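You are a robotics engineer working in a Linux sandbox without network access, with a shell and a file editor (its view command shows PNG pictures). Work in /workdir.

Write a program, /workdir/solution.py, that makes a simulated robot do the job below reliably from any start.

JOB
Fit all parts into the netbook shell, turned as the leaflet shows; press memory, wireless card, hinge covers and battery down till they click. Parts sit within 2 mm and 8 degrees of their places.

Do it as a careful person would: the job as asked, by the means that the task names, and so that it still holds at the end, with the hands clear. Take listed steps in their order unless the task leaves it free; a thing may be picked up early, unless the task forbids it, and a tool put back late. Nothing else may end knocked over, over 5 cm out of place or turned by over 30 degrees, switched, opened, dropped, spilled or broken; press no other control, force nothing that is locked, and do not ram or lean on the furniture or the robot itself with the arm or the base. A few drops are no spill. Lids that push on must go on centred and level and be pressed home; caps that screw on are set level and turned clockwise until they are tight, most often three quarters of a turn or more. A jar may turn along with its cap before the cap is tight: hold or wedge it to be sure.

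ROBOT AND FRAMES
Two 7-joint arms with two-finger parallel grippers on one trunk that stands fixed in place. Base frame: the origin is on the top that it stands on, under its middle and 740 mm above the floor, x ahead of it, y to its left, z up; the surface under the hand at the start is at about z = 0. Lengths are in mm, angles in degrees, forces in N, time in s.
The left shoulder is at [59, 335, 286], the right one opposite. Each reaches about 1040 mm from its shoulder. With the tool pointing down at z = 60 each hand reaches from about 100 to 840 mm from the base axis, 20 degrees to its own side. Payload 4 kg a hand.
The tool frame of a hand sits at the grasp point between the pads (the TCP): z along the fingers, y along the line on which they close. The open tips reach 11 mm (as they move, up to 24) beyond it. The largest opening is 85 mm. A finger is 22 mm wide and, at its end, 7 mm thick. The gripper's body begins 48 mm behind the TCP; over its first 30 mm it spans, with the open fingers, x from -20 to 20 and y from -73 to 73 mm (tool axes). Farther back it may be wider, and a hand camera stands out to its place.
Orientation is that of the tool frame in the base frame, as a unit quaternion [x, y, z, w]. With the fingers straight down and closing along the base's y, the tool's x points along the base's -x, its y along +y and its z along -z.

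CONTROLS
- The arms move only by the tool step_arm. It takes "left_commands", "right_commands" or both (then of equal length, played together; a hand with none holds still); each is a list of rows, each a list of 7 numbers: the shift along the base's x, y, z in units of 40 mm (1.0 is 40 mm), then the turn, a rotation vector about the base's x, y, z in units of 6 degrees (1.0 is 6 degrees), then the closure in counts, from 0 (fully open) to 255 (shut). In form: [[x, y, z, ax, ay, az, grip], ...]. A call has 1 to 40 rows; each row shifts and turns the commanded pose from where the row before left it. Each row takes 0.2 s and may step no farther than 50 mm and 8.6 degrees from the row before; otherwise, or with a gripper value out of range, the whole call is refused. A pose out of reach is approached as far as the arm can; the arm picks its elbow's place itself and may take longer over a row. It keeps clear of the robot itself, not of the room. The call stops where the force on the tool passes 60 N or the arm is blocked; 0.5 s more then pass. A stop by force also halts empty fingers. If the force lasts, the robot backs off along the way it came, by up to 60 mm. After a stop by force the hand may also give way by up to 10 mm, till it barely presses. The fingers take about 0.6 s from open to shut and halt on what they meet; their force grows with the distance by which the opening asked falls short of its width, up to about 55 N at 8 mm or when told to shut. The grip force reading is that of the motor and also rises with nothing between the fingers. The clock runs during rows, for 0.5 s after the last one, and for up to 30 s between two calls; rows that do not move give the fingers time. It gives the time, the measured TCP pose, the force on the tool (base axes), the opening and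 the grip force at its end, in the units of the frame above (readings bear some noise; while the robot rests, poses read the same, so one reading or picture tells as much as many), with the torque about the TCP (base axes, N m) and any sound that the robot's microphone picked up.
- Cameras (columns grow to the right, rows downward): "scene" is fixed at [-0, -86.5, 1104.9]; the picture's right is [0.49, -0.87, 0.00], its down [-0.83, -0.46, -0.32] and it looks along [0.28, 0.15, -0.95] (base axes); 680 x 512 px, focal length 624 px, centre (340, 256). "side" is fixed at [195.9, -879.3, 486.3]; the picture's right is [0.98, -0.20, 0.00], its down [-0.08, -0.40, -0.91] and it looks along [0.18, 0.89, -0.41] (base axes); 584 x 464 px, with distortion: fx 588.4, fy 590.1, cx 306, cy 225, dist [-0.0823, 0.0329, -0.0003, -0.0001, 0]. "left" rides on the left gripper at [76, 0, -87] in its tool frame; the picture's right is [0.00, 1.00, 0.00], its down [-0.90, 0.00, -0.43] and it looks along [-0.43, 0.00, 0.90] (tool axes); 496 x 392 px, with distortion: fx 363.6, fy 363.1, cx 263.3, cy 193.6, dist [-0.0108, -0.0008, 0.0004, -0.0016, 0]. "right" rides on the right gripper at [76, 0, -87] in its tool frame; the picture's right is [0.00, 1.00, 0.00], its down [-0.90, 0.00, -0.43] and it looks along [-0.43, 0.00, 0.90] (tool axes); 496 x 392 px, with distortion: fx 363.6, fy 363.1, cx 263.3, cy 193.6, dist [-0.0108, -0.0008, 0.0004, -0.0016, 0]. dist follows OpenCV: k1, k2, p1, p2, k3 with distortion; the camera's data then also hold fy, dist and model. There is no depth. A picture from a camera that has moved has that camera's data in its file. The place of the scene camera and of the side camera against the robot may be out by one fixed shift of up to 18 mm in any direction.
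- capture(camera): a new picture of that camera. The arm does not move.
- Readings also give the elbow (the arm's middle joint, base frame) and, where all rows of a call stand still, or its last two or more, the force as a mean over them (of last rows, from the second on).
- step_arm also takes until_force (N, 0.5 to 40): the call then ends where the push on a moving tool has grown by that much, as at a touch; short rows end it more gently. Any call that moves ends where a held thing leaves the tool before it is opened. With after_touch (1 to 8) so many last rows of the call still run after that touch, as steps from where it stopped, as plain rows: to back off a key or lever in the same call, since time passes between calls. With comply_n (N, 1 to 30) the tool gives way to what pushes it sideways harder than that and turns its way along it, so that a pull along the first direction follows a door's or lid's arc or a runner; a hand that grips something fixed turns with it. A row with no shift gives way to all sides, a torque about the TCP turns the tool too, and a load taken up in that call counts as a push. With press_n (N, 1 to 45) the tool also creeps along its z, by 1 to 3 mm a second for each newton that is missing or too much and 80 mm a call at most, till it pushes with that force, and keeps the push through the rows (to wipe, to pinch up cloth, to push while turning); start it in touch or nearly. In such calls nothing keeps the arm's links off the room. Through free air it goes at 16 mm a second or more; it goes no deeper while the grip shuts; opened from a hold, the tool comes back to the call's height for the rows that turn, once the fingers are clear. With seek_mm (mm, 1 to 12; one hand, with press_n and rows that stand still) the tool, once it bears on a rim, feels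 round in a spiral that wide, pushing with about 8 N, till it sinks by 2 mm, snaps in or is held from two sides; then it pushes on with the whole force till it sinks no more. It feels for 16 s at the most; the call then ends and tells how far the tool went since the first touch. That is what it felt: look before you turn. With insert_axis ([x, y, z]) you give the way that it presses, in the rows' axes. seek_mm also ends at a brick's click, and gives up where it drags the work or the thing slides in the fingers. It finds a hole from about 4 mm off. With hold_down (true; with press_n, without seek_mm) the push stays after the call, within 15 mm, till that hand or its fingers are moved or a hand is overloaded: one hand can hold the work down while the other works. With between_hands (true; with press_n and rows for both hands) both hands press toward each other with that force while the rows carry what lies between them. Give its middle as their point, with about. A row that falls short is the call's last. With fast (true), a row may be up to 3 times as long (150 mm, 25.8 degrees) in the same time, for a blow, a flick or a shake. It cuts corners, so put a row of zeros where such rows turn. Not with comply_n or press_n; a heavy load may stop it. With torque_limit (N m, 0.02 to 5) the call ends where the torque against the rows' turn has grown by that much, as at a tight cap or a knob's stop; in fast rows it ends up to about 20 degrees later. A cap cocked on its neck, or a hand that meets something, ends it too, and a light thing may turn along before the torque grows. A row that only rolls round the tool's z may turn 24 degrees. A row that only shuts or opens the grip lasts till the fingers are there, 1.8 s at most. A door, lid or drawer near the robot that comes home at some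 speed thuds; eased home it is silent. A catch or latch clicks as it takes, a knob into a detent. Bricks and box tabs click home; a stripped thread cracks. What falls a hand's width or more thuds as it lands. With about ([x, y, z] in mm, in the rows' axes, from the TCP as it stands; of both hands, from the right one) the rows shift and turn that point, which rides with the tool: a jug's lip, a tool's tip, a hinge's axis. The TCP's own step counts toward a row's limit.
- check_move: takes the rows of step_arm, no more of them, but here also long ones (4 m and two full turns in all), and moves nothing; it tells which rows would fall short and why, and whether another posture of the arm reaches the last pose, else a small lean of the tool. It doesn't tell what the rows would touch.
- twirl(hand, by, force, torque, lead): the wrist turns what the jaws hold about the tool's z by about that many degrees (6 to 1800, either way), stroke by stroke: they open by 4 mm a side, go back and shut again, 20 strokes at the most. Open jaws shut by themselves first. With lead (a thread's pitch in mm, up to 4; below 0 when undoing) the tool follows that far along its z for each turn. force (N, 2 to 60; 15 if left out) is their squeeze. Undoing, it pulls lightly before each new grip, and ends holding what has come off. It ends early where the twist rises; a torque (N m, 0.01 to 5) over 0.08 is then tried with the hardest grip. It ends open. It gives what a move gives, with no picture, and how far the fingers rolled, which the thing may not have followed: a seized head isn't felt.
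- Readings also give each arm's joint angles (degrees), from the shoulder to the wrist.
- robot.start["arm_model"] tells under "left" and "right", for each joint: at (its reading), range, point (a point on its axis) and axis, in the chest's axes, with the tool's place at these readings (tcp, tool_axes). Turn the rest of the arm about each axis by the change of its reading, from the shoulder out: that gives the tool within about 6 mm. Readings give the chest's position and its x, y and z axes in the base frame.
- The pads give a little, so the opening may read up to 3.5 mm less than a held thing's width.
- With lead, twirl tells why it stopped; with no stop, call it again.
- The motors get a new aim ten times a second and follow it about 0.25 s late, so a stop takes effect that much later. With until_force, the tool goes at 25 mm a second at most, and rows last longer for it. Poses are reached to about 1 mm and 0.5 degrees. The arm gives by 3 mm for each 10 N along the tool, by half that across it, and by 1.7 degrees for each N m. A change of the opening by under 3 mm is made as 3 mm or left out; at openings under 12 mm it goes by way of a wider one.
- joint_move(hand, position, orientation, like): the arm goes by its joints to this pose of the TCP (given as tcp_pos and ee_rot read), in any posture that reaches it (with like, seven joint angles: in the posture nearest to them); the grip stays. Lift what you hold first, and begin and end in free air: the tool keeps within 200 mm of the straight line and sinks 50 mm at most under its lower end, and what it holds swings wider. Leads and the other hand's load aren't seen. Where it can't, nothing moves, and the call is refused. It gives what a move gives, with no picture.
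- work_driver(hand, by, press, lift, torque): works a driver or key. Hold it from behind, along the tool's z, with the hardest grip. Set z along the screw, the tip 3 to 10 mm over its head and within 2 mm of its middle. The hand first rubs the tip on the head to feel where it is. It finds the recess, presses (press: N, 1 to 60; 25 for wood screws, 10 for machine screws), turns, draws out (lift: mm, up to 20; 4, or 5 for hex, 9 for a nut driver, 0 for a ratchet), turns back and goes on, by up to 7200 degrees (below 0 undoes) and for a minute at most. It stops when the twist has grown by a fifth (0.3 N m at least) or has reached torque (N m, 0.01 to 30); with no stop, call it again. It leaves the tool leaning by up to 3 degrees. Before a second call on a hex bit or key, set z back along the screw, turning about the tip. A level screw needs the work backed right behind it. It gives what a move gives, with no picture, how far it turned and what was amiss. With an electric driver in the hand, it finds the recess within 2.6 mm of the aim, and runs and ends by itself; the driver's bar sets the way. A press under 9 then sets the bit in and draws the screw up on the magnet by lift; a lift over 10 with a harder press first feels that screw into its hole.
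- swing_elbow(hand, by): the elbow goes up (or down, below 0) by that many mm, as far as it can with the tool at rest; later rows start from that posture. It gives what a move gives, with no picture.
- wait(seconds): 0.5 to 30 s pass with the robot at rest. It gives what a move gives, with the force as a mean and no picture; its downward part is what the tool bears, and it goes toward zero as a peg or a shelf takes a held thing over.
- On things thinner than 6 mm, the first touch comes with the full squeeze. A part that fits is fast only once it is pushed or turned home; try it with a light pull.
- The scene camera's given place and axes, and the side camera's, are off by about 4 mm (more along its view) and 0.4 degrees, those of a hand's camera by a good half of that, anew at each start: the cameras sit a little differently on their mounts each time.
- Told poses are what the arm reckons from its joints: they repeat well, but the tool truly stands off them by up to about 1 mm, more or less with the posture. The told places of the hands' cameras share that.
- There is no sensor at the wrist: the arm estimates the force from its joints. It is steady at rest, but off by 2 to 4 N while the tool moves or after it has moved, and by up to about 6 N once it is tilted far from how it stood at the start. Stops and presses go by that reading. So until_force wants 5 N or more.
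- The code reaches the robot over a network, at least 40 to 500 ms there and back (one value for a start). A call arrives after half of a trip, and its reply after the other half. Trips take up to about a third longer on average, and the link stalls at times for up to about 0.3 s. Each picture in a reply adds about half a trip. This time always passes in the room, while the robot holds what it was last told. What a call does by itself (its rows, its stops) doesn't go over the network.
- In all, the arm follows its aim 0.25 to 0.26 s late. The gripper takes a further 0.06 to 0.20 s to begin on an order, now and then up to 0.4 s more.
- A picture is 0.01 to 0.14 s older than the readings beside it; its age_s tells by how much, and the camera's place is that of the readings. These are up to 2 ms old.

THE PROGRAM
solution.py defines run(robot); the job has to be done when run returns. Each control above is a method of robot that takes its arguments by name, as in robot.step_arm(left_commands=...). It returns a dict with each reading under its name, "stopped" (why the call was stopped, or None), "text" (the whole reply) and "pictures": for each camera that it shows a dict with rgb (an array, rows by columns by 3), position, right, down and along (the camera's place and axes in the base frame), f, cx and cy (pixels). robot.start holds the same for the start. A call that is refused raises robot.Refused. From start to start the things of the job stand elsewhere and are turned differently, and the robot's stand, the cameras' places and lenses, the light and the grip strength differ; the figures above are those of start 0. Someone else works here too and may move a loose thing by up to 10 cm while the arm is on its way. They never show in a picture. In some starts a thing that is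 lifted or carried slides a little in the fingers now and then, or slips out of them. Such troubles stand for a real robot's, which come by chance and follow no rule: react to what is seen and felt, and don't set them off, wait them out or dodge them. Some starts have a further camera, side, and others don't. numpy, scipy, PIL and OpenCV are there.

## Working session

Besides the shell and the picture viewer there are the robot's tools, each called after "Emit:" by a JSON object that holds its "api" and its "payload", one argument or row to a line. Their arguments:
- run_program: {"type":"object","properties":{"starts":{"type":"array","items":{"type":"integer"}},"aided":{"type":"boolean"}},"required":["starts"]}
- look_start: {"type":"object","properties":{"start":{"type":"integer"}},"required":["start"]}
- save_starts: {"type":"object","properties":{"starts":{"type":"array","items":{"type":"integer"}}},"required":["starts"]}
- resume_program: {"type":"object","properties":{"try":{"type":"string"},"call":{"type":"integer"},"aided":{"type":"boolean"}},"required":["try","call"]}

Start 0 reads:
t: 0.0
left_tcp_pos: [485.6, 243.7, 256.5]
left_ee_rot: [-0.001, 1.0, -0.002, 0.001]
left_force: [0.0, 0.0, 0.0]
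left_moment: [0.0, 0.0, 0.0]
left_grip_width: 85.1
left_finger_force: 0.0
left_joint angles: [-12.5, 23.4, -34.1, 91.1, 13.6, 69.6, 155.8]
left_elbow: [217.9, 372.0, 674.0]
right_tcp_pos: [425.9, -172.7, 306.8]
right_ee_rot: [0.0, 1.0, 0.0, 0.0]
right_force: [0.0, 0.0, 0.0]
right_moment: [0.0, 0.0, 0.0]
right_grip_width: 85.1
right_finger_force: 0.1
right_joint angles: [-10.0, 18.0, -44.6, 90.6, 12.9, 76.7, 143.8]
right_elbow: [182.8, -359.1, 686.9]
chest position: [0.1, -0.0, 285.7]
chest axes: [[1.0, 0.0, 0.0], [0.0, 1.0, 0.0], [0.0, 0.0, 1.0]]
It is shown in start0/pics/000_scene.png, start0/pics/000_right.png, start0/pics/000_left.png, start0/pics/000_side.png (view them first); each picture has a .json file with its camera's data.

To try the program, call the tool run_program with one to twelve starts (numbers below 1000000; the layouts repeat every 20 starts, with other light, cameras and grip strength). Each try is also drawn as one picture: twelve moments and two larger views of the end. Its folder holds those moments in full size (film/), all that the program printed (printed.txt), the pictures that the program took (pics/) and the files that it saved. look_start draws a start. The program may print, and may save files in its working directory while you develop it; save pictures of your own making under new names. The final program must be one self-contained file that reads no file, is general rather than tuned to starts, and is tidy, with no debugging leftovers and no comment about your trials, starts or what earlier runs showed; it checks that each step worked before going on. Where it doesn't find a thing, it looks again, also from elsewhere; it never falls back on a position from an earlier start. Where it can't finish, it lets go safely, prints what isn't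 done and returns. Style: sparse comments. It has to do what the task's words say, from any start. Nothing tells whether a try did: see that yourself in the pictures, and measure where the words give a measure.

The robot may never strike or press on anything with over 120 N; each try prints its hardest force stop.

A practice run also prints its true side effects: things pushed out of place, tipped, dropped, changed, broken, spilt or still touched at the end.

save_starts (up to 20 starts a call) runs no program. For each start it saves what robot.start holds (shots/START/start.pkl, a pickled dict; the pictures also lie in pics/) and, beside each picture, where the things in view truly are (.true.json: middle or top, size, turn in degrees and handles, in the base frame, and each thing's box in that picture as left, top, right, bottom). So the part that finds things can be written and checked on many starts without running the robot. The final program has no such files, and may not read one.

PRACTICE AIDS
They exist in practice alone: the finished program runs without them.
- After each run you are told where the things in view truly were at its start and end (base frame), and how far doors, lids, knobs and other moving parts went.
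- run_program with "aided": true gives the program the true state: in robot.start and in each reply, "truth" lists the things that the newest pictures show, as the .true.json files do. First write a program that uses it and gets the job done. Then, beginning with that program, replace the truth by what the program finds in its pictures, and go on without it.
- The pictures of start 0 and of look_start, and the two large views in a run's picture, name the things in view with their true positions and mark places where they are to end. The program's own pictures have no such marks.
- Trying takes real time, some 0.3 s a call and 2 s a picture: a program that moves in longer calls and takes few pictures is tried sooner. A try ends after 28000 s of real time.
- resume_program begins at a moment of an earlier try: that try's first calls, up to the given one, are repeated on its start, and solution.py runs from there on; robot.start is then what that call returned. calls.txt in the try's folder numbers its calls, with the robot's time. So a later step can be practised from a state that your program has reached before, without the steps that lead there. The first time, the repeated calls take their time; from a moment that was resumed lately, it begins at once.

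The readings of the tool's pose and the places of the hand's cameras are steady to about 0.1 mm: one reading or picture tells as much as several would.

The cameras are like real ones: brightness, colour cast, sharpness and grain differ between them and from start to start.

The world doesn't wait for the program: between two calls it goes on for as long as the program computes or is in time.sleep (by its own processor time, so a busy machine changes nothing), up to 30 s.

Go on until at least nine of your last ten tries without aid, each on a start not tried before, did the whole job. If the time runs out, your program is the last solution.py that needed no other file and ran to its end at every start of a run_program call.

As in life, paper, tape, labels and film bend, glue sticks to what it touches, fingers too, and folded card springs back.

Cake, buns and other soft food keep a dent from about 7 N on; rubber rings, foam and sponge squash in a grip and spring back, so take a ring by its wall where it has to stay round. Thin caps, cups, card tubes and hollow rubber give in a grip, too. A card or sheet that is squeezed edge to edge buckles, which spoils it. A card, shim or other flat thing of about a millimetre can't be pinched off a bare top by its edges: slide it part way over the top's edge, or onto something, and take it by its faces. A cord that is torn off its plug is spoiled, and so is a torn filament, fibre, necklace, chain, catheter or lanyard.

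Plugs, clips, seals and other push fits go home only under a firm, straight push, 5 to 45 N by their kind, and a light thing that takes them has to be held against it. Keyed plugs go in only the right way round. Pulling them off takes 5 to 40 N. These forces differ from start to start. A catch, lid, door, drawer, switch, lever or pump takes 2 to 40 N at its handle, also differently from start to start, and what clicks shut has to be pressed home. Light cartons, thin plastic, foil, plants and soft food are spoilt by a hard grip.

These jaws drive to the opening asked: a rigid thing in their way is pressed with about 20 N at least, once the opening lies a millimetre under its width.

```bash
cd /workdir; ls -laR . | head -50; cat start0/pics/*.json; nproc; free -g; python3 --version
```

```text
.:
total 16
drwxr-xr-x  4 agent agent 4096 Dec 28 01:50 .
drwxr-xr-x 22 root  root  4096 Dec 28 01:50 ..
drwxr-xr-x  2 agent agent 4096 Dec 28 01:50 pics
drwxr-xr-x  3 agent agent 4096 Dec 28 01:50 start0

./pics:
total 8
drwxr-xr-x 2 agent agent 4096 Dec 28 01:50 .
drwxr-xr-x 4 agent agent 4096 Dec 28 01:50 ..

./start0:
total 12
drwxr-xr-x 3 agent agent 4096 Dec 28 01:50 .
drwxr-xr-x 4 agent agent 4096 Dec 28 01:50 ..
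drwxr-xr-x 2 agent agent 4096 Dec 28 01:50 pics

./start0/pics:
total 1528
drwxr-xr-x 2 agent agent   4096 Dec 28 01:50 .
drwxr-xr-x 3 agent agent   4096 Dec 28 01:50 ..
-rw-r--r-- 1 agent agent    273 Jan  1  1970 000_left.json
-rw-r--r-- 1 agent agent 257338 Jan  1  1970 000_left.png
-rw-r--r-- 1 agent agent    270 Jan  1  1970 000_right.json
-rw-r--r-- 1 agent agent 316361 Jan  1  1970 000_right.png
-rw-r--r-- 1 agent agent    195 Jan  1  1970 000_scene.json
-rw-r--r-- 1 agent agent 533104 Jan  1  1970 000_scene.png
-rw-r--r-- 1 agent agent    273 Jan  1  1970 000_side.json
-rw-r--r-- 1 agent agent 422994 Jan  1  1970 000_side.png
{"position": [409.7, 244.4, 343.5], "right": [-0.0002, 1.0, -0.0016], "down": [0.9014, 0.0008, 0.4329], "along": [0.4329, -0.0014, -0.9014], "f": 363.6, "cx": 263.3, "cy": 193.6, "fy": 363.1, "dist": [-0.0108, -0.0008, 0.0004, -0.0016, 0], "model": "radial", "age_s": 0.02}{"position": [350.1, -173.5, 393.4], "right": [0.0003, 1.0, 0.0017], "down": [0.9024, -0.001, 0.431], "along": [0.431, 0.0015, -0.9024], "f": 363.6, "cx": 263.3, "cy": 193.6, "fy": 363.1, "dist": [-0.0108, -0.0008, 0.0004, -0.0016, 0], "model": "radial", "age_s": 0.044}{"position": [-0.0, -86.5, 1104.9], "right": [0.4864, -0.8737, 0.0], "down": [-0.8288, -0.4614, -0.3165], "along": [0.2765, 0.1539, -0.9486], "f": 623.9, "cx": 340.0, "cy": 256.0, "age_s": 0.045}{"position": [195.9, -879.3, 486.3], "right": [0.9803, -0.1977, 0.0], "down": [-0.081, -0.4019, -0.9121], "along": [0.1803, 0.8941, -0.41], "f": 588.4, "cx": 306.0, "cy": 225.0, "fy": 590.1, "dist": [-0.0823, 0.0329, -0.0003, -0.0001, 0], "model": "radial", "age_s": 0.044}2
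               total        used        free      shared  buff/cache   available
Mem:               3           0           3           0           0           3
Swap:              0           0           0
Python 3.13.15
```

View /workdir/start0/pics/000_scene.png

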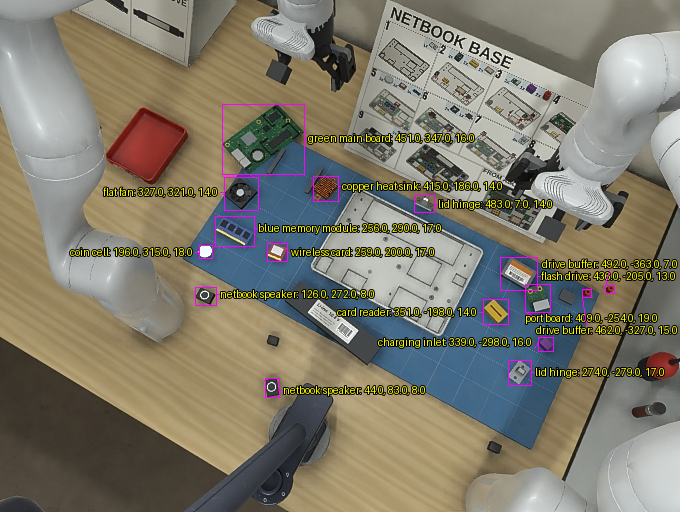

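View /workdir/start0/pics/000_right.png

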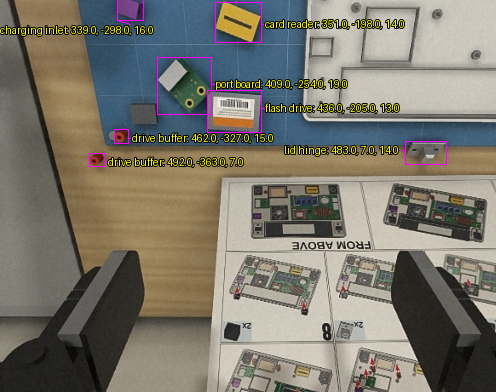

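View /workdir/start0/pics/000_left.png

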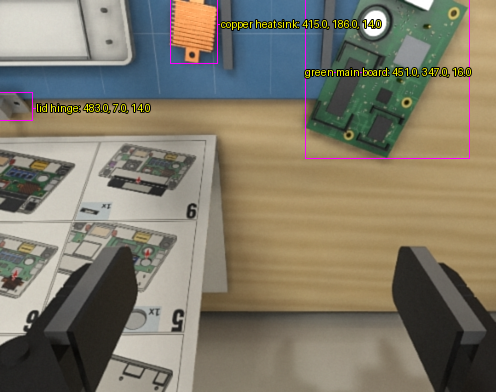

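View /workdir/start0/pics/000_side.png

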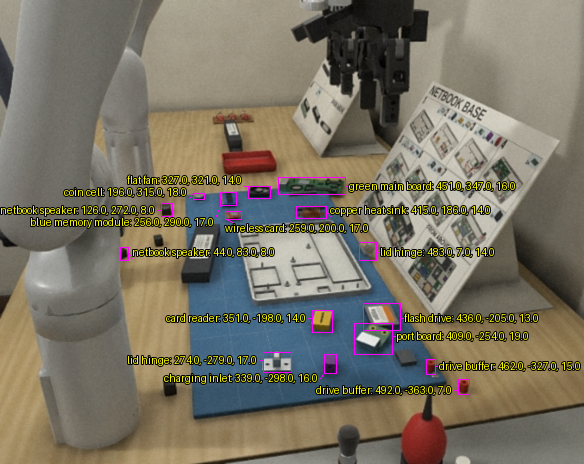

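Emit:
{"api": "save_starts", "payload": {
  "starts": [0,1,2,3,4,5,6,7,8,9,10,11,12,13,14,15,16,17,18,19]
}}

```text
shots/0: start.pkl, pics/000_scene.true.json, pics/000_right.true.json, pics/000_left.true.json, pics/000_side.true.json
shots/1: start.pkl, pics/000_scene.true.json, pics/000_right.true.json, pics/000_left.true.json, pics/000_side.true.json
shots/2: start.pkl, pics/000_scene.true.json, pics/000_right.true.json, pics/000_left.true.json, pics/000_side.true.json
shots/3: start.pkl, pics/000_scene.true.json, pics/000_right.true.json, pics/000_left.true.json, pics/000_side.true.json
shots/4: start.pkl, pics/000_scene.true.json, pics/000_right.true.json, pics/000_left.true.json, pics/000_side.true.json
shots/5: start.pkl, pics/000_scene.true.json, pics/000_right.true.json, pics/000_left.true.json, pics/000_side.true.json
shots/6: start.pkl, pics/000_scene.true.json, pics/000_right.true.json, pics/000_left.true.json, pics/000_side.true.json
shots/7: start.pkl, pics/000_scene.true.json, pics/000_right.true.json, pics/000_left.true.json, pics/000_side.true.json
shots/8: start.pkl, pics/000_scene.true.json, pics/000_right.true.json, pics/000_left.true.json, pics/000_side.true.json
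shots/9: start.pkl, pics/000_scene.true.json, pics/000_right.true.json, pics/000_left.true.json, pics/000_side.true.json
shots/10: start.pkl, pics/000_scene.true.json, pics/000_right.true.json, pics/000_left.true.json, pics/000_side.true.json
shots/11: start.pkl, pics/000_scene.true.json, pics/000_right.true.json, pics/000_left.true.json, pics/000_side.true.json
shots/12: start.pkl, pics/000_scene.true.json, pics/000_right.true.json, pics/000_left.true.json, pics/000_side.true.json
shots/13: start.pkl, pics/000_scene.true.json, pics/000_right.true.json, pics/000_left.true.json, pics/000_side.true.json
shots/14: start.pkl, pics/000_scene.true.json, pics/000_right.true.json, pics/000_left.true.json, pics/000_side.true.json
shots/15: start.pkl, pics/000_scene.true.json, pics/000_right.true.json, pics/000_left.true.json, pics/000_side.true.json
shots/16: start.pkl, pics/000_scene.true.json, pics/000_right.true.json, pics/000_left.true.json, pics/000_side.true.json
shots/17: start.pkl, pics/000_scene.true.json, pics/000_right.true.json, pics/000_left.true.json, pics/000_side.true.json
shots/18: start.pkl, pics/000_scene.true.json, pics/000_right.true.json, pics/000_left.true.json, pics/000_side.true.json
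shots/19: start.pkl, pics/000_scene.true.json, pics/000_right.true.json, pics/000_left.true.json, pics/000_side.true.json
```

```bash
cd /workdir; ls -la shots/0 shots/0/pics; python3 -c "
import json
d=json.load(open('shots/0/pics/000_scene.true.json'))
print(type(d))
if isinstance(d,dict):
  for k,v in d.items():
    if isinstance(v,list):
      print(k)
      for x in v: print('  ',x)
    else: print(k,v)
else:
  for x in d: print(x)
"; python3 -c "
import pickle
d=pickle.load(open('shots/0/start.pkl','rb'))
for k,v in d.items():
  if k=='pictures':
    for c,p in v.items(): print(c,{a:(b if a!='rgb' else b.shape) for a,b in p.items()})
  else: print(k,v)
"; pip list 2>/dev/null; which gcc g++ cc clang
```

```text
shots/0:
total 2972
drwxr-xr-x  3 agent agent    4096 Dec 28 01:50 .
drwxr-xr-x 22 agent agent    4096 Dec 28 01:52 ..
drwxr-xr-x  2 agent agent    4096 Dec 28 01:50 pics
-rw-r--r--  1 agent agent 3029317 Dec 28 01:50 start.pkl

shots/0/pics:
total 1532
drwxr-xr-x 2 agent agent   4096 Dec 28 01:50 .
drwxr-xr-x 3 agent agent   4096 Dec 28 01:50 ..
-rw-r--r-- 1 agent agent    273 Jan  1  1970 000_left.json
-rw-r--r-- 1 agent agent 263363 Jan  1  1970 000_left.png
-rw-r--r-- 1 agent agent   2328 Jan  1  1970 000_left.true.json
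-rw-r--r-- 1 agent agent    270 Jan  1  1970 000_right.json
-rw-r--r-- 1 agent agent 318080 Jan  1  1970 000_right.png
-rw-r--r-- 1 agent agent   2440 Jan  1  1970 000_right.true.json
-rw-r--r-- 1 agent agent    195 Jan  1  1970 000_scene.json
-rw-r--r-- 1 agent agent 521101 Jan  1  1970 000_scene.png
-rw-r--r-- 1 agent agent   2709 Jan  1  1970 000_scene.true.json
-rw-r--r-- 1 agent agent    273 Jan  1  1970 000_side.json
-rw-r--r-- 1 agent agent 416798 Jan  1  1970 000_side.png
-rw-r--r-- 1 agent agent   2709 Jan  1  1970 000_side.true.json
<class 'dict'>
time_s 0.0
things
   {'name': 'green main board', 'centre': [451.0, 347.0, 16.0], 'size': [140.0, 86.0, 15.0], 'yaw': -20.0, 'tilt': 0, 'foot_top_z': [8.0, 23.0], 'box': [222, 104, 304, 174]}
   {'name': 'coin cell', 'centre': [196.0, 315.0, 18.0], 'size': [24.0, 24.0, 5.0], 'yaw': -90.0, 'tilt': 0, 'foot_top_z': [15.0, 20.0], 'box': [199, 245, 212, 258]}
   {'name': 'copper heat sink', 'centre': [415.0, 186.0, 14.0], 'size': [58.0, 34.0, 12.0], 'yaw': 170.0, 'tilt': 0, 'foot_top_z': [8.0, 20.0], 'box': [313, 176, 338, 201]}
   {'name': 'flat fan', 'centre': [327.0, 321.0, 14.0], 'size': [45.0, 45.0, 11.0], 'yaw': -101.0, 'tilt': 0, 'foot_top_z': [8.0, 19.0], 'box': [224, 177, 258, 210]}
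   {'name': 'port board', 'centre': [409.0, -254.0, 19.0], 'size': [44.0, 34.0, 12.0], 'yaw': -136.0, 'tilt': 14, 'foot_top_z': [8.0, 30.0], 'box': [525, 284, 550, 312]}
   {'name': 'flash drive', 'centre': [436.0, -205.0, 13.0], 'size': [54.0, 39.0, 10.0], 'yaw': -94.0, 'tilt': 0, 'foot_top_z': [8.0, 18.0], 'box': [500, 257, 537, 290]}
   {'name': 'card reader', 'centre': [351.0, -198.0, 14.0], 'size': [36.0, 24.0, 11.0], 'yaw': -110.0, 'tilt': 0, 'foot_top_z': [8.0, 19.0], 'box': [483, 299, 508, 324]}
   {'name': 'charging inlet', 'centre': [339.0, -298.0, 16.0], 'size': [18.0, 14.0, 15.0], 'yaw': -108.0, 'tilt': 0, 'foot_top_z': [8.0, 23.0], 'box': [538, 337, 553, 351]}
   {'name': 'netbook speaker', 'centre': [126.0, 272.0, 8.0], 'size': [20.0, 28.0, 15.0], 'yaw': -176.0, 'tilt': 0, 'foot_top_z': [0.0, 15.0], 'box': [195, 287, 216, 305]}
   {'name': 'drive buffer', 'centre': [462.0, -327.0, 15.0], 'size': [11.0, 11.0, 13.0], 'yaw': 0.0, 'tilt': 0, 'foot_top_z': [8.0, 21.0], 'box': [582, 289, 591, 297]}
   {'name': 'lid hinge', 'centre': [483.0, 7.0, 14.0], 'size': [24.0, 36.0, 18.0], 'yaw': 2.0, 'tilt': 34, 'foot_top_z': [0.0, 29.0], 'box': [414, 195, 434, 212]}
   {'name': 'netbook speaker', 'centre': [44.0, 83.0, 8.0], 'size': [20.0, 28.0, 15.0], 'yaw': -50.0, 'tilt': 0, 'foot_top_z': [0.0, 15.0], 'box': [265, 378, 279, 397]}
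   {'name': 'drive buffer', 'centre': [492.0, -363.0, 7.0], 'size': [11.0, 11.0, 13.0], 'yaw': -107.0, 'tilt': 0, 'foot_top_z': [0.0, 13.0], 'box': [605, 285, 614, 293]}
   {'name': 'lid hinge', 'centre': [274.0, -279.0, 17.0], 'size': [24.0, 36.0, 18.0], 'yaw': 80.0, 'tilt': 0, 'foot_top_z': [8.0, 26.0], 'box': [508, 360, 531, 385]}
   {'name': 'blue memory module', 'centre': [256.0, 290.0, 17.0], 'size': [68.0, 30.0, 4.0], 'yaw': -90.0, 'tilt': 0, 'foot_top_z': [15.0, 19.0], 'box': [215, 216, 254, 246]}
   {'name': 'wireless card', 'centre': [259.0, 200.0, 17.0], 'size': [30.0, 27.0, 4.0], 'yaw': -84.0, 'tilt': 0, 'foot_top_z': [15.0, 19.0], 'box': [267, 243, 287, 261]}
stopped None
text t: 0.0
left_tcp_pos: [485.6, 243.7, 256.5]
left_ee_rot: [-0.001, 1.0, -0.002, 0.001]
left_force: [0.0, 0.0, 0.0]
left_moment: [0.0, 0.0, 0.0]
left_grip_width: 85.1
left_finger_force: 0.0
left_joint angles: [-12.5, 23.4, -34.1, 91.1, 13.6, 69.6, 155.8]
left_elbow: [217.9, 372.0, 674.0]
right_tcp_pos: [425.9, -172.7, 306.8]
right_ee_rot: [0.0, 1.0, 0.0, 0.0]
right_force: [0.0, 0.0, 0.0]
right_moment: [0.0, 0.0, 0.0]
right_grip_width: 85.1
right_finger_force: 0.1
right_joint angles: [-10.0, 18.0, -44.6, 90.6, 12.9, 76.7, 143.8]
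right_elbow: [182.8, -359.1, 686.9]
chest position: [0.1, -0.0, 285.7]
chest axes: [[1.0, 0.0, 0.0], [0.0, 1.0, 0.0], [0.0, 0.0, 1.0]]
t 0.0
left_tcp_pos [485.6, 243.7, 256.5]
left_ee_rot [-0.001, 1.0, -0.002, 0.001]
left_force [0.0, 0.0, 0.0]
left_moment [0.0, 0.0, 0.0]
left_grip_width 85.1
left_finger_force 0.0
left_joint angles [-12.5, 23.4, -34.1, 91.1, 13.6, 69.6, 155.8]
left_elbow [217.9, 372.0, 674.0]
right_tcp_pos [425.9, -172.7, 306.8]
right_ee_rot [0.0, 1.0, 0.0, 0.0]
right_force [0.0, 0.0, 0.0]
right_moment [0.0, 0.0, 0.0]
right_grip_width 85.1
right_finger_force 0.1
right_joint angles [-10.0, 18.0, -44.6, 90.6, 12.9, 76.7, 143.8]
right_elbow [182.8, -359.1, 686.9]
chest position [0.1, -0.0, 285.7]
chest axes [[1.0, 0.0, 0.0], [0.0, 1.0, 0.0], [0.0, 0.0, 1.0]]
scene {'position': array([  -0. ,  -86.5, 1104.9]), 'right': array([ 0.4864, -0.8737,  0.    ]), 'down': array([-0.8288, -0.4614, -0.3165]), 'along': array([ 0.2765,  0.1539, -0.9486]), 'f': 623.9, 'cx': 340.0, 'cy': 256.0, 'age_s': 0.045, 'rgb': (512, 680, 3)}
right {'position': array([ 350.1, -173.5,  393.4]), 'right': array([3.0e-04, 1.0e+00, 1.7e-03]), 'down': array([ 0.9024, -0.001 ,  0.431 ]), 'along': array([ 0.431 ,  0.0015, -0.9024]), 'f': 363.6, 'cx': 263.3, 'cy': 193.6, 'fy': 363.1, 'dist': array([-0.0108, -0.0008,  0.0004, -0.0016,  0.    ]), 'model': 'radial', 'age_s': 0.044, 'rgb': (392, 496, 3)}
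left {'position': array([409.7, 244.4, 343.5]), 'right': array([-2.0e-04,  1.0e+00, -1.6e-03]), 'down': array([9.014e-01, 8.000e-04, 4.329e-01]), 'along': array([ 0.4329, -0.0014, -0.9014]), 'f': 363.6, 'cx': 263.3, 'cy': 193.6, 'fy': 363.1, 'dist': array([-0.0108, -0.0008,  0.0004, -0.0016,  0.    ]), 'model': 'radial', 'age_s': 0.02, 'rgb': (392, 496, 3)}
side {'position': array([ 195.9, -879.3,  486.3]), 'right': array([ 0.9803, -0.1977,  0.    ]), 'down': array([-0.081 , -0.4019, -0.9121]), 'along': array([ 0.1803,  0.8941, -0.41  ]), 'f': 588.4, 'cx': 306.0, 'cy': 225.0, 'fy': 590.1, 'dist': array([-0.0823,  0.0329, -0.0003, -0.0001,  0.    ]), 'model': 'radial', 'age_s': 0.044, 'rgb': (464, 584, 3)}
arm_model {'left': {'at': [-12.52, 23.36, -34.15, 91.12, 13.61, 69.59, 155.76], 'range': [[-175.0, 175.0], [-126.0, 126.0], [-175.0, 175.0], [2.0, 145.0], [-175.0, 175.0], [-117.0, 117.0], [-175.0, 175.0]], 'point': [[60.0, 330.0, -128.3], [58.8, 335.2, 0.0], [138.9, 359.6, 193.2], [218.3, 371.8, 387.7], [394.5, 285.7, 317.0], [485.1, 244.8, 280.3], [485.3, 244.1, 112.9]], 'axis': [[0.0, 0.0, -1.0], [-0.2168, 0.9762, 0.0], [0.3871, 0.086, 0.918], [0.3237, 0.9196, -0.2226], [0.8556, -0.3849, -0.3461], [0.4097, 0.9122, -0.0019], [0.0018, -0.0029, -1.0]], 'slides': [False, False, False, False, False, False, False], 'tcp': [485.6, 243.7, -29.2], 'tool_axes': [[-1.0, -0.001, -0.0018], [-0.001, 1.0, -0.0029], [0.0018, -0.0029, -1.0]]}, 'right': {'at': [-10.0, 18.04, -44.64, 90.62, 12.89, 76.67, 143.78], 'range': [[-175.0, 175.0], [-126.0, 126.0], [-175.0, 175.0], [2.0, 145.0], [-175.0, 175.0], [-117.0, 117.0], [-175.0, 175.0]], 'point': [[60.0, -330.0, -128.3], [59.1, -335.3, 0.0], [122.1, -352.9, 200.1], [182.9, -359.0, 401.5], [343.1, -233.9, 354.8], [426.1, -172.9, 330.4],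 [425.9, -172.7, 162.9]], 'axis': [[0.0, 0.0, 1.0], [0.1737, 0.9848, 0.0], [-0.3049, 0.0538, -0.9509], [-0.5344, 0.8167, 0.2176], [-0.7849, -0.575, 0.2307], [-0.5909, 0.8068, 0.0005], [0.0004, -0.0003, 1.0]], 'slides': [False, False, False, False, False, False, False], 'tcp': [425.9, -172.6, 20.9], 'tool_axes': [[-1.0, 0.0001, 0.0004], [0.0001, 1.0, 0.0003], [-0.0004, 0.0003, -1.0]]}}which: no gcc in (/usr/local/sbin:/usr/local/bin:/usr/sbin:/usr/bin:/sbin:/bin)
which: no g++ in (/usr/local/sbin:/usr/local/bin:/usr/sbin:/usr/bin:/sbin:/bin)
which: no cc in (/usr/local/sbin:/usr/local/bin:/usr/sbin:/usr/bin:/sbin:/bin)
which: no clang in (/usr/local/sbin:/usr/local/bin:/usr/sbin:/usr/bin:/sbin:/bin)
```

```bash
cd /workdir; python3 -m pip list 2>/dev/null; python3 -c "
import numpy, scipy, cv2, PIL; print(numpy.__version__, scipy.__version__, cv2.__version__, PIL.__version__)
import sys,os
for p in sys.path:
  if 'site-packages' in p: print(sorted(os.listdir(p)))
"
python3 -c "
import json,collections
for s in range(20):
  names={}
  for c in ['scene','left','right','side']:
    try: d=json.load(open(f'shots/{s}/pics/000_{c}.true.json'))
    except Exception as e: print(s,c,'none'); continue
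    for t in d['things']: names[(t['name'],tuple(t['centre']))]=t
  print(s,len(names),[ (len(json.load(open(f'shots/{s}/pics/000_{c}.true.json'))['things'])) for c in ['scene','left','right']], sorted(collections.Counter(n for n,_ in names).items()))
"; cat shots/0/pics/000_left.true.json
```

```text
2.3.5 1.16.1 4.12.0 12.3.0
['OpenGL', 'PIL', '__pycache__', 'absl', 'absl_py-2.2.2.dist-info', 'etils', 'etils-1.12.0.dist-info', 'fsspec', 'fsspec-2024.12.0.dist-info', 'glfw', 'glfw-2.10.0.dist-info', 'importlib_resources', 'importlib_resources-6.4.4.dist-info', 'mujoco', 'mujoco-3.10.0.dist-info', 'mujoco.libs', 'numpy', 'numpy-2.3.5.dist-info', 'numpy.libs', 'pillow-12.3.0.dist-info', 'pillow.libs', 'pyopengl-3.1.10.dist-info', 'scipy', 'scipy-1.16.1.dist-info', 'scipy.libs', 'typing_extensions-4.15.0.dist-info', 'typing_extensions.py', 'zipp', 'zipp-3.21.0.dist-info']
0 16 [16, 16, 16] [('blue memory module', 1), ('card reader', 1), ('charging inlet', 1), ('coin cell', 1), ('copper heat sink', 1), ('drive buffer', 2), ('flash drive', 1), ('flat fan', 1), ('green main board', 1), ('lid hinge', 2), ('netbook speaker', 2), ('port board', 1), ('wireless card', 1)]
1 16 [16, 16, 16] [('blue memory module', 1), ('card reader', 1), ('charging inlet', 1), ('coin cell', 1), ('copper heat sink', 1), ('drive buffer', 2), ('flash drive', 1), ('flat fan', 1), ('green main board', 1), ('lid hinge', 2), ('netbook speaker', 2), ('port board', 1), ('wireless card', 1)]
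2 16 [16, 16, 16] [('blue memory module', 1), ('card reader', 1), ('charging inlet', 1), ('coin cell', 1), ('copper heat sink', 1), ('drive buffer', 2), ('flash drive', 1), ('flat fan', 1), ('green main board', 1), ('lid hinge', 2), ('netbook speaker', 2), ('port board', 1), ('wireless card', 1)]
3 16 [16, 16, 16] [('blue memory module', 1), ('card reader', 1), ('charging inlet', 1), ('coin cell', 1), ('copper heat sink', 1), ('drive buffer', 2), ('flash drive', 1), ('flat fan', 1), ('green main board', 1), ('lid hinge', 2), ('netbook speaker', 2), ('port board', 1), ('wireless card', 1)]
4 16 [16, 16, 16] [('blue memory module', 1), ('card reader', 1), ('charging inlet', 1), ('coin cell', 1), ('copper heat sink', 1), ('drive buffer', 2), ('flash drive', 1), ('flat fan', 1), ('green main board', 1), ('lid hinge', 2), ('netbook speaker', 2), ('port board', 1), ('wireless card', 1)]
5 16 [16, 16, 16] [('blue memory module', 1), ('card reader', 1), ('charging inlet', 1), ('coin cell', 1), ('copper heat sink', 1), ('drive buffer', 2), ('flash drive', 1), ('flat fan', 1), ('green main board', 1), ('lid hinge', 2), ('netbook speaker', 2), ('port board', 1), ('wireless card', 1)]
6 16 [16, 16, 16] [('blue memory module', 1), ('card reader', 1), ('charging inlet', 1), ('coin cell', 1), ('copper heat sink', 1), ('drive buffer', 2), ('flash drive', 1), ('flat fan', 1), ('green main board', 1), ('lid hinge', 2), ('netbook speaker', 2), ('port board', 1), ('wireless card', 1)]
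7 16 [16, 16, 16] [('blue memory module', 1), ('card reader', 1), ('charging inlet', 1), ('coin cell', 1), ('copper heat sink', 1), ('drive buffer', 2), ('flash drive', 1), ('flat fan', 1), ('green main board', 1), ('lid hinge', 2), ('netbook speaker', 2), ('port board', 1), ('wireless card', 1)]
8 16 [16, 16, 16] [('blue memory module', 1), ('card reader', 1), ('charging inlet', 1), ('coin cell', 1), ('copper heat sink', 1), ('drive buffer', 2), ('flash drive', 1), ('flat fan', 1), ('green main board', 1), ('lid hinge', 2), ('netbook speaker', 2), ('port board', 1), ('wireless card', 1)]
9 16 [16, 16, 16] [('blue memory module', 1), ('card reader', 1), ('charging inlet', 1), ('coin cell', 1), ('copper heat sink', 1), ('drive buffer', 2), ('flash drive', 1), ('flat fan', 1), ('green main board', 1), ('lid hinge', 2), ('netbook speaker', 2), ('port board', 1), ('wireless card', 1)]
10 16 [16, 16, 16] [('blue memory module', 1), ('card reader', 1), ('charging inlet', 1), ('coin cell', 1), ('copper heat sink', 1), ('drive buffer', 2), ('flash drive', 1), ('flat fan', 1), ('green main board', 1), ('lid hinge', 2), ('netbook speaker', 2), ('port board', 1), ('wireless card', 1)]
11 16 [16, 16, 16] [('blue memory module', 1), ('card reader', 1), ('charging inlet', 1), ('coin cell', 1), ('copper heat sink', 1), ('drive buffer', 2), ('flash drive', 1), ('flat fan', 1), ('green main board', 1), ('lid hinge', 2), ('netbook speaker', 2), ('port board', 1), ('wireless card', 1)]
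12 16 [16, 16, 16] [('blue memory module', 1), ('card reader', 1), ('charging inlet', 1), ('coin cell', 1), ('copper heat sink', 1), ('drive buffer', 1), ('flash drive', 1), ('flat fan', 1), ('green main board', 1), ('hinge cover', 1), ('lid hinge', 2), ('netbook speaker', 2), ('port board', 1), ('wireless card', 1)]
13 16 [16, 16, 16] [('blue memory module', 1), ('card reader', 1), ('charging inlet', 1), ('coin cell', 1), ('copper heat sink', 1), ('drive buffer', 2), ('flash drive', 1), ('flat fan', 1), ('green main board', 1), ('lid hinge', 2), ('netbook speaker', 2), ('port board', 1), ('wireless card', 1)]
14 16 [16, 16, 16] [('blue memory module', 1), ('card reader', 1), ('charging inlet', 1), ('coin cell', 1), ('copper heat sink', 1), ('drive buffer', 2), ('flash drive', 1), ('flat fan', 1), ('green main board', 1), ('lid hinge', 2), ('netbook speaker', 2), ('port board', 1), ('wireless card', 1)]
15 16 [16, 16, 16] [('blue memory module', 1), ('card reader', 1), ('charging inlet', 1), ('coin cell', 1), ('copper heat sink', 1), ('drive buffer', 2), ('flash drive', 1), ('flat fan', 1), ('green main board', 1), ('lid hinge', 2), ('netbook speaker', 2), ('port board', 1), ('wireless card', 1)]
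16 16 [16, 16, 16] [('blue memory module', 1), ('card reader', 1), ('charging inlet', 1), ('coin cell', 1), ('copper heat sink', 1), ('drive buffer', 2), ('flash drive', 1), ('flat fan', 1), ('green main board', 1), ('lid hinge', 2), ('netbook speaker', 2), ('port board', 1), ('wireless card', 1)]
17 16 [16, 16, 16] [('blue memory module', 1), ('card reader', 1), ('charging inlet', 1), ('coin cell', 1), ('copper heat sink', 1), ('drive buffer', 2), ('flash drive', 1), ('flat fan', 1), ('green main board', 1), ('lid hinge', 2), ('netbook speaker', 2), ('port board', 1), ('wireless card', 1)]
18 16 [16, 16, 16] [('blue memory module', 1), ('card reader', 1), ('charging inlet', 1), ('coin cell', 1), ('copper heat sink', 1), ('drive buffer', 2), ('flash drive', 1), ('flat fan', 1), ('green main board', 1), ('lid hinge', 2), ('netbook speaker', 2), ('port board', 1), ('wireless card', 1)]
19 16 [16, 16, 16] [('blue memory module', 1), ('card reader', 1), ('charging inlet', 1), ('coin cell', 1), ('copper heat sink', 1), ('drive buffer', 2), ('flash drive', 1), ('flat fan', 1), ('green main board', 1), ('lid hinge', 2), ('netbook speaker', 2), ('port board', 1), ('wireless card', 1)]
{"time_s": 0.0, "things": [{"name": "green main board", "centre": [451.0, 347.0, 16.0], "size": [140.0, 86.0, 15.0], "yaw": -20.0, "tilt": 0, "foot_top_z": [8.0, 23.0], "box": [305, -13, 469, 158]}, {"name": "coin cell", "centre": [196.0, 315.0, 18.0], "size": [24.0, 24.0, 5.0], "yaw": -90.0, "tilt": 0, "foot_top_z": [15.0, 20.0]}, {"name": "copper heat sink", "centre": [415.0, 186.0, 14.0], "size": [58.0, 34.0, 12.0], "yaw": 170.0, "tilt": 0, "foot_top_z": [8.0, 20.0], "box": [170, -14, 217, 63]}, {"name": "flat fan", "centre": [327.0, 321.0, 14.0], "size": [45.0, 45.0, 11.0], "yaw": -101.0, "tilt":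 0, "foot_top_z": [8.0, 19.0]}, {"name": "port board", "centre": [409.0, -254.0, 19.0], "size": [44.0, 34.0, 12.0], "yaw": -136.0, "tilt": 14, "foot_top_z": [8.0, 30.0]}, {"name": "flash drive", "centre": [436.0, -205.0, 13.0], "size": [54.0, 39.0, 10.0], "yaw": -94.0, "tilt": 0, "foot_top_z": [8.0, 18.0]}, {"name": "card reader", "centre": [351.0, -198.0, 14.0], "size": [36.0, 24.0, 11.0], "yaw": -110.0, "tilt": 0, "foot_top_z": [8.0, 19.0]}, {"name": "charging inlet", "centre": [339.0, -298.0, 16.0], "size": [18.0, 14.0, 15.0], "yaw": -108.0, "tilt": 0, "foot_top_z": [8.0, 23.0]}, {"name": "netbook speaker", "centre": [126.0, 272.0, 8.0], "size": [20.0, 28.0, 15.0], "yaw": -176.0, "tilt": 0, "foot_top_z": [0.0, 15.0]}, {"name": "drive buffer", "centre": [462.0, -327.0, 15.0], "size": [11.0, 11.0, 13.0], "yaw": 0.0, "tilt": 0, "foot_top_z": [8.0, 21.0]}, {"name": "lid hinge", "centre": [483.0, 7.0, 14.0], "size": [24.0, 36.0, 18.0], "yaw": 2.0, "tilt": 34, "foot_top_z": [0.0, 29.0], "box": [-2, 92, 32, 120]}, {"name": "netbook speaker", "centre": [44.0, 83.0, 8.0], "size": [20.0, 28.0, 15.0], "yaw": -50.0, "tilt": 0, "foot_top_z": [0.0, 15.0]}, {"name": "drive buffer", "centre": [492.0, -363.0, 7.0], "size": [11.0, 11.0, 13.0], "yaw": -107.0, "tilt": 0, "foot_top_z": [0.0, 13.0]}, {"name": "lid hinge", "centre": [274.0, -279.0, 17.0], "size": [24.0, 36.0, 18.0], "yaw": 80.0, "tilt": 0, "foot_top_z": [8.0, 26.0]}, {"name": "blue memory module", "centre": [256.0, 290.0, 17.0], "size": [68.0, 30.0, 4.0], "yaw": -90.0, "tilt": 0, "foot_top_z": [15.0, 19.0]}, {"name": "wireless card", "centre": [259.0, 200.0, 17.0], "size": [30.0, 27.0, 4.0], "yaw": -84.0, "tilt": 0, "foot_top_z": [15.0, 19.0]}]}
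```

```bash
cd /workdir; mkdir -p v; python3 -c "
import cv2,numpy as np
im=cv2.imread('shots/0/pics/000_scene.png')
cv2.imwrite('v/a.png',cv2.resize(im[0:470,150:660],None,fx=3,fy=3,interpolation=cv2.INTER_CUBIC))
for k in range(0,20,4):
  ims=[cv2.imread(f'shots/{s}/pics/000_scene.png') for s in range(k,k+4)]
  print([i.shape for i in ims])
  ims=[cv2.resize(i,(816,614)) for i in ims]
  cv2.imwrite(f'v/m{k}.png',np.vstack([np.hstack(ims[:2]),np.hstack(ims[2:])]))
"
```

```text
[(512, 680, 3), (512, 680, 3), (512, 680, 3), (512, 680, 3)]
[(512, 680, 3), (512, 680, 3), (512, 680, 3), (512, 680, 3)]
[(512, 680, 3), (512, 680, 3), (512, 680, 3), (512, 680, 3)]
[(512, 680, 3), (512, 680, 3), (512, 680, 3), (512, 680, 3)]
[(512, 680, 3), (512, 680, 3), (512, 680, 3), (512, 680, 3)]
```

View /workdir/v/a.png

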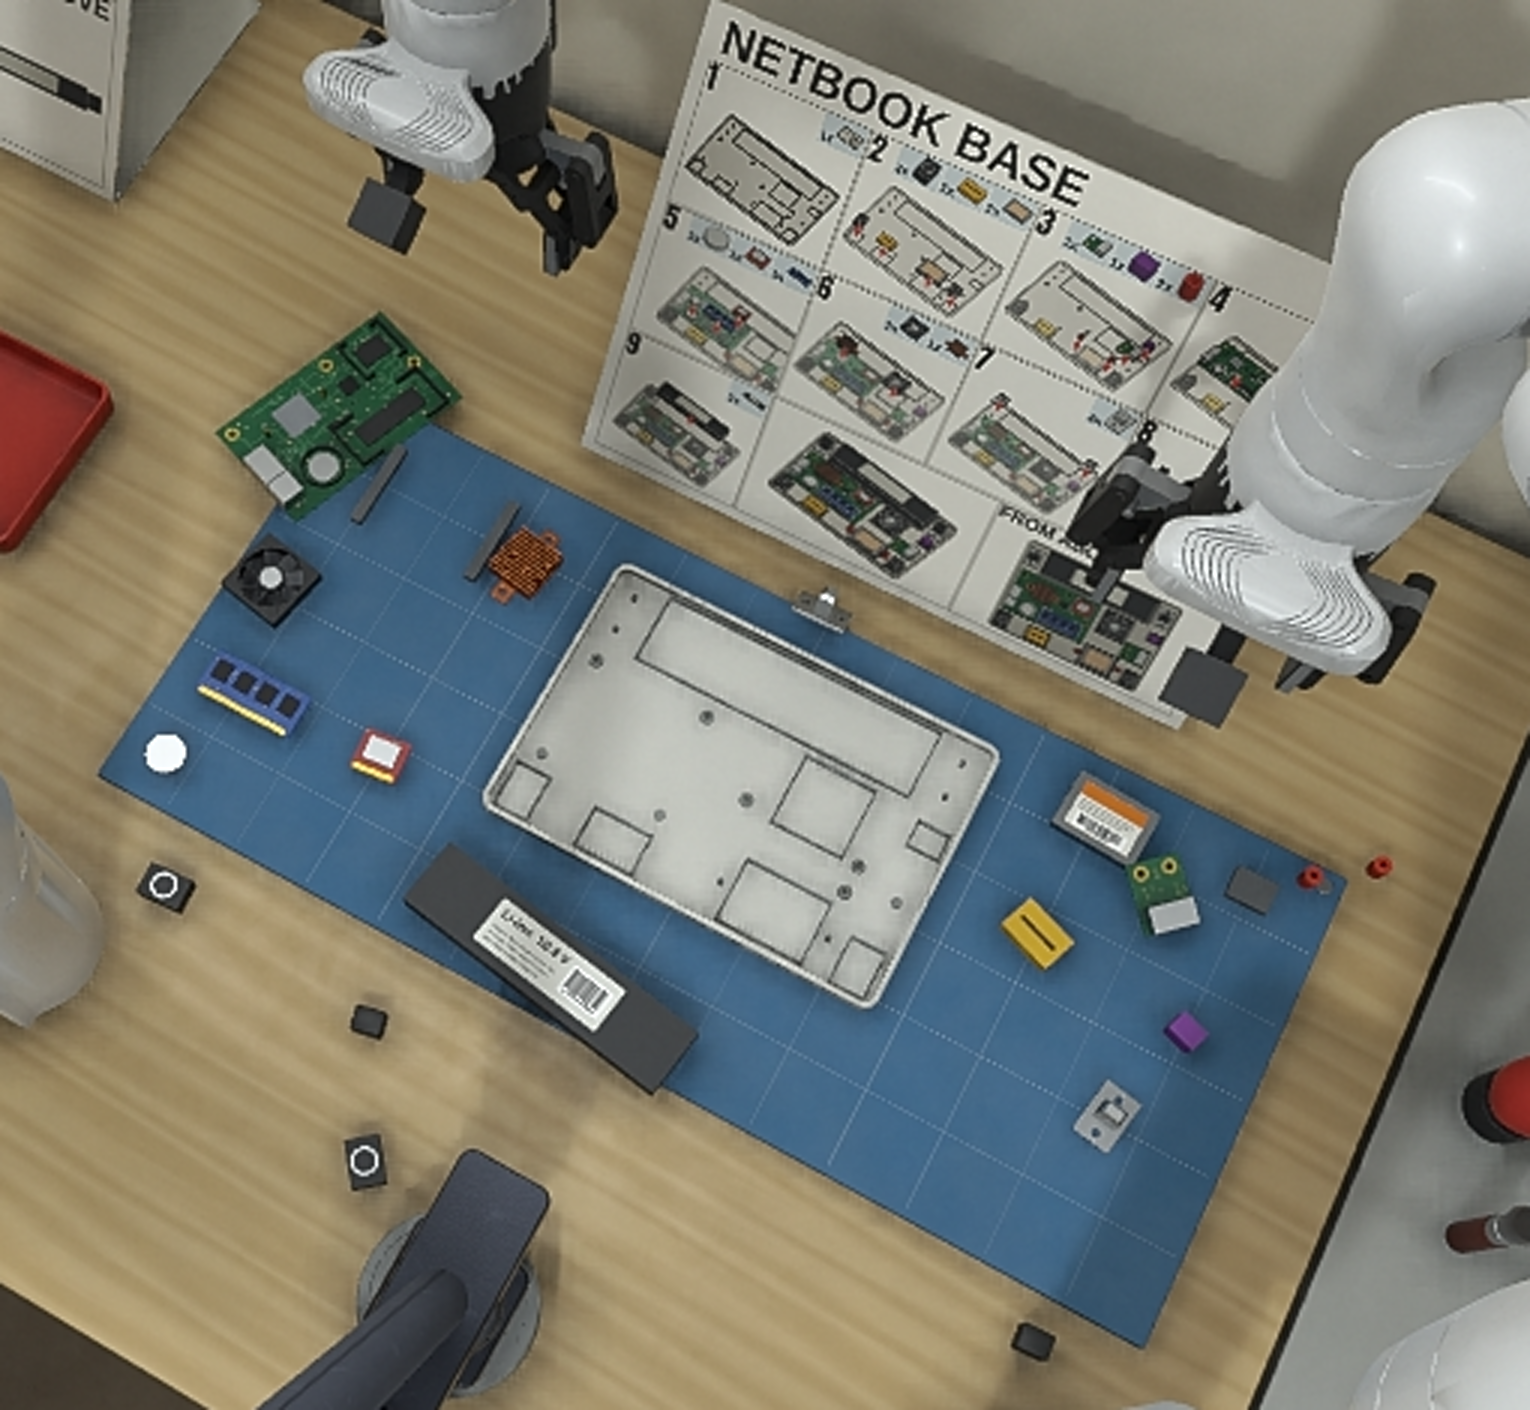

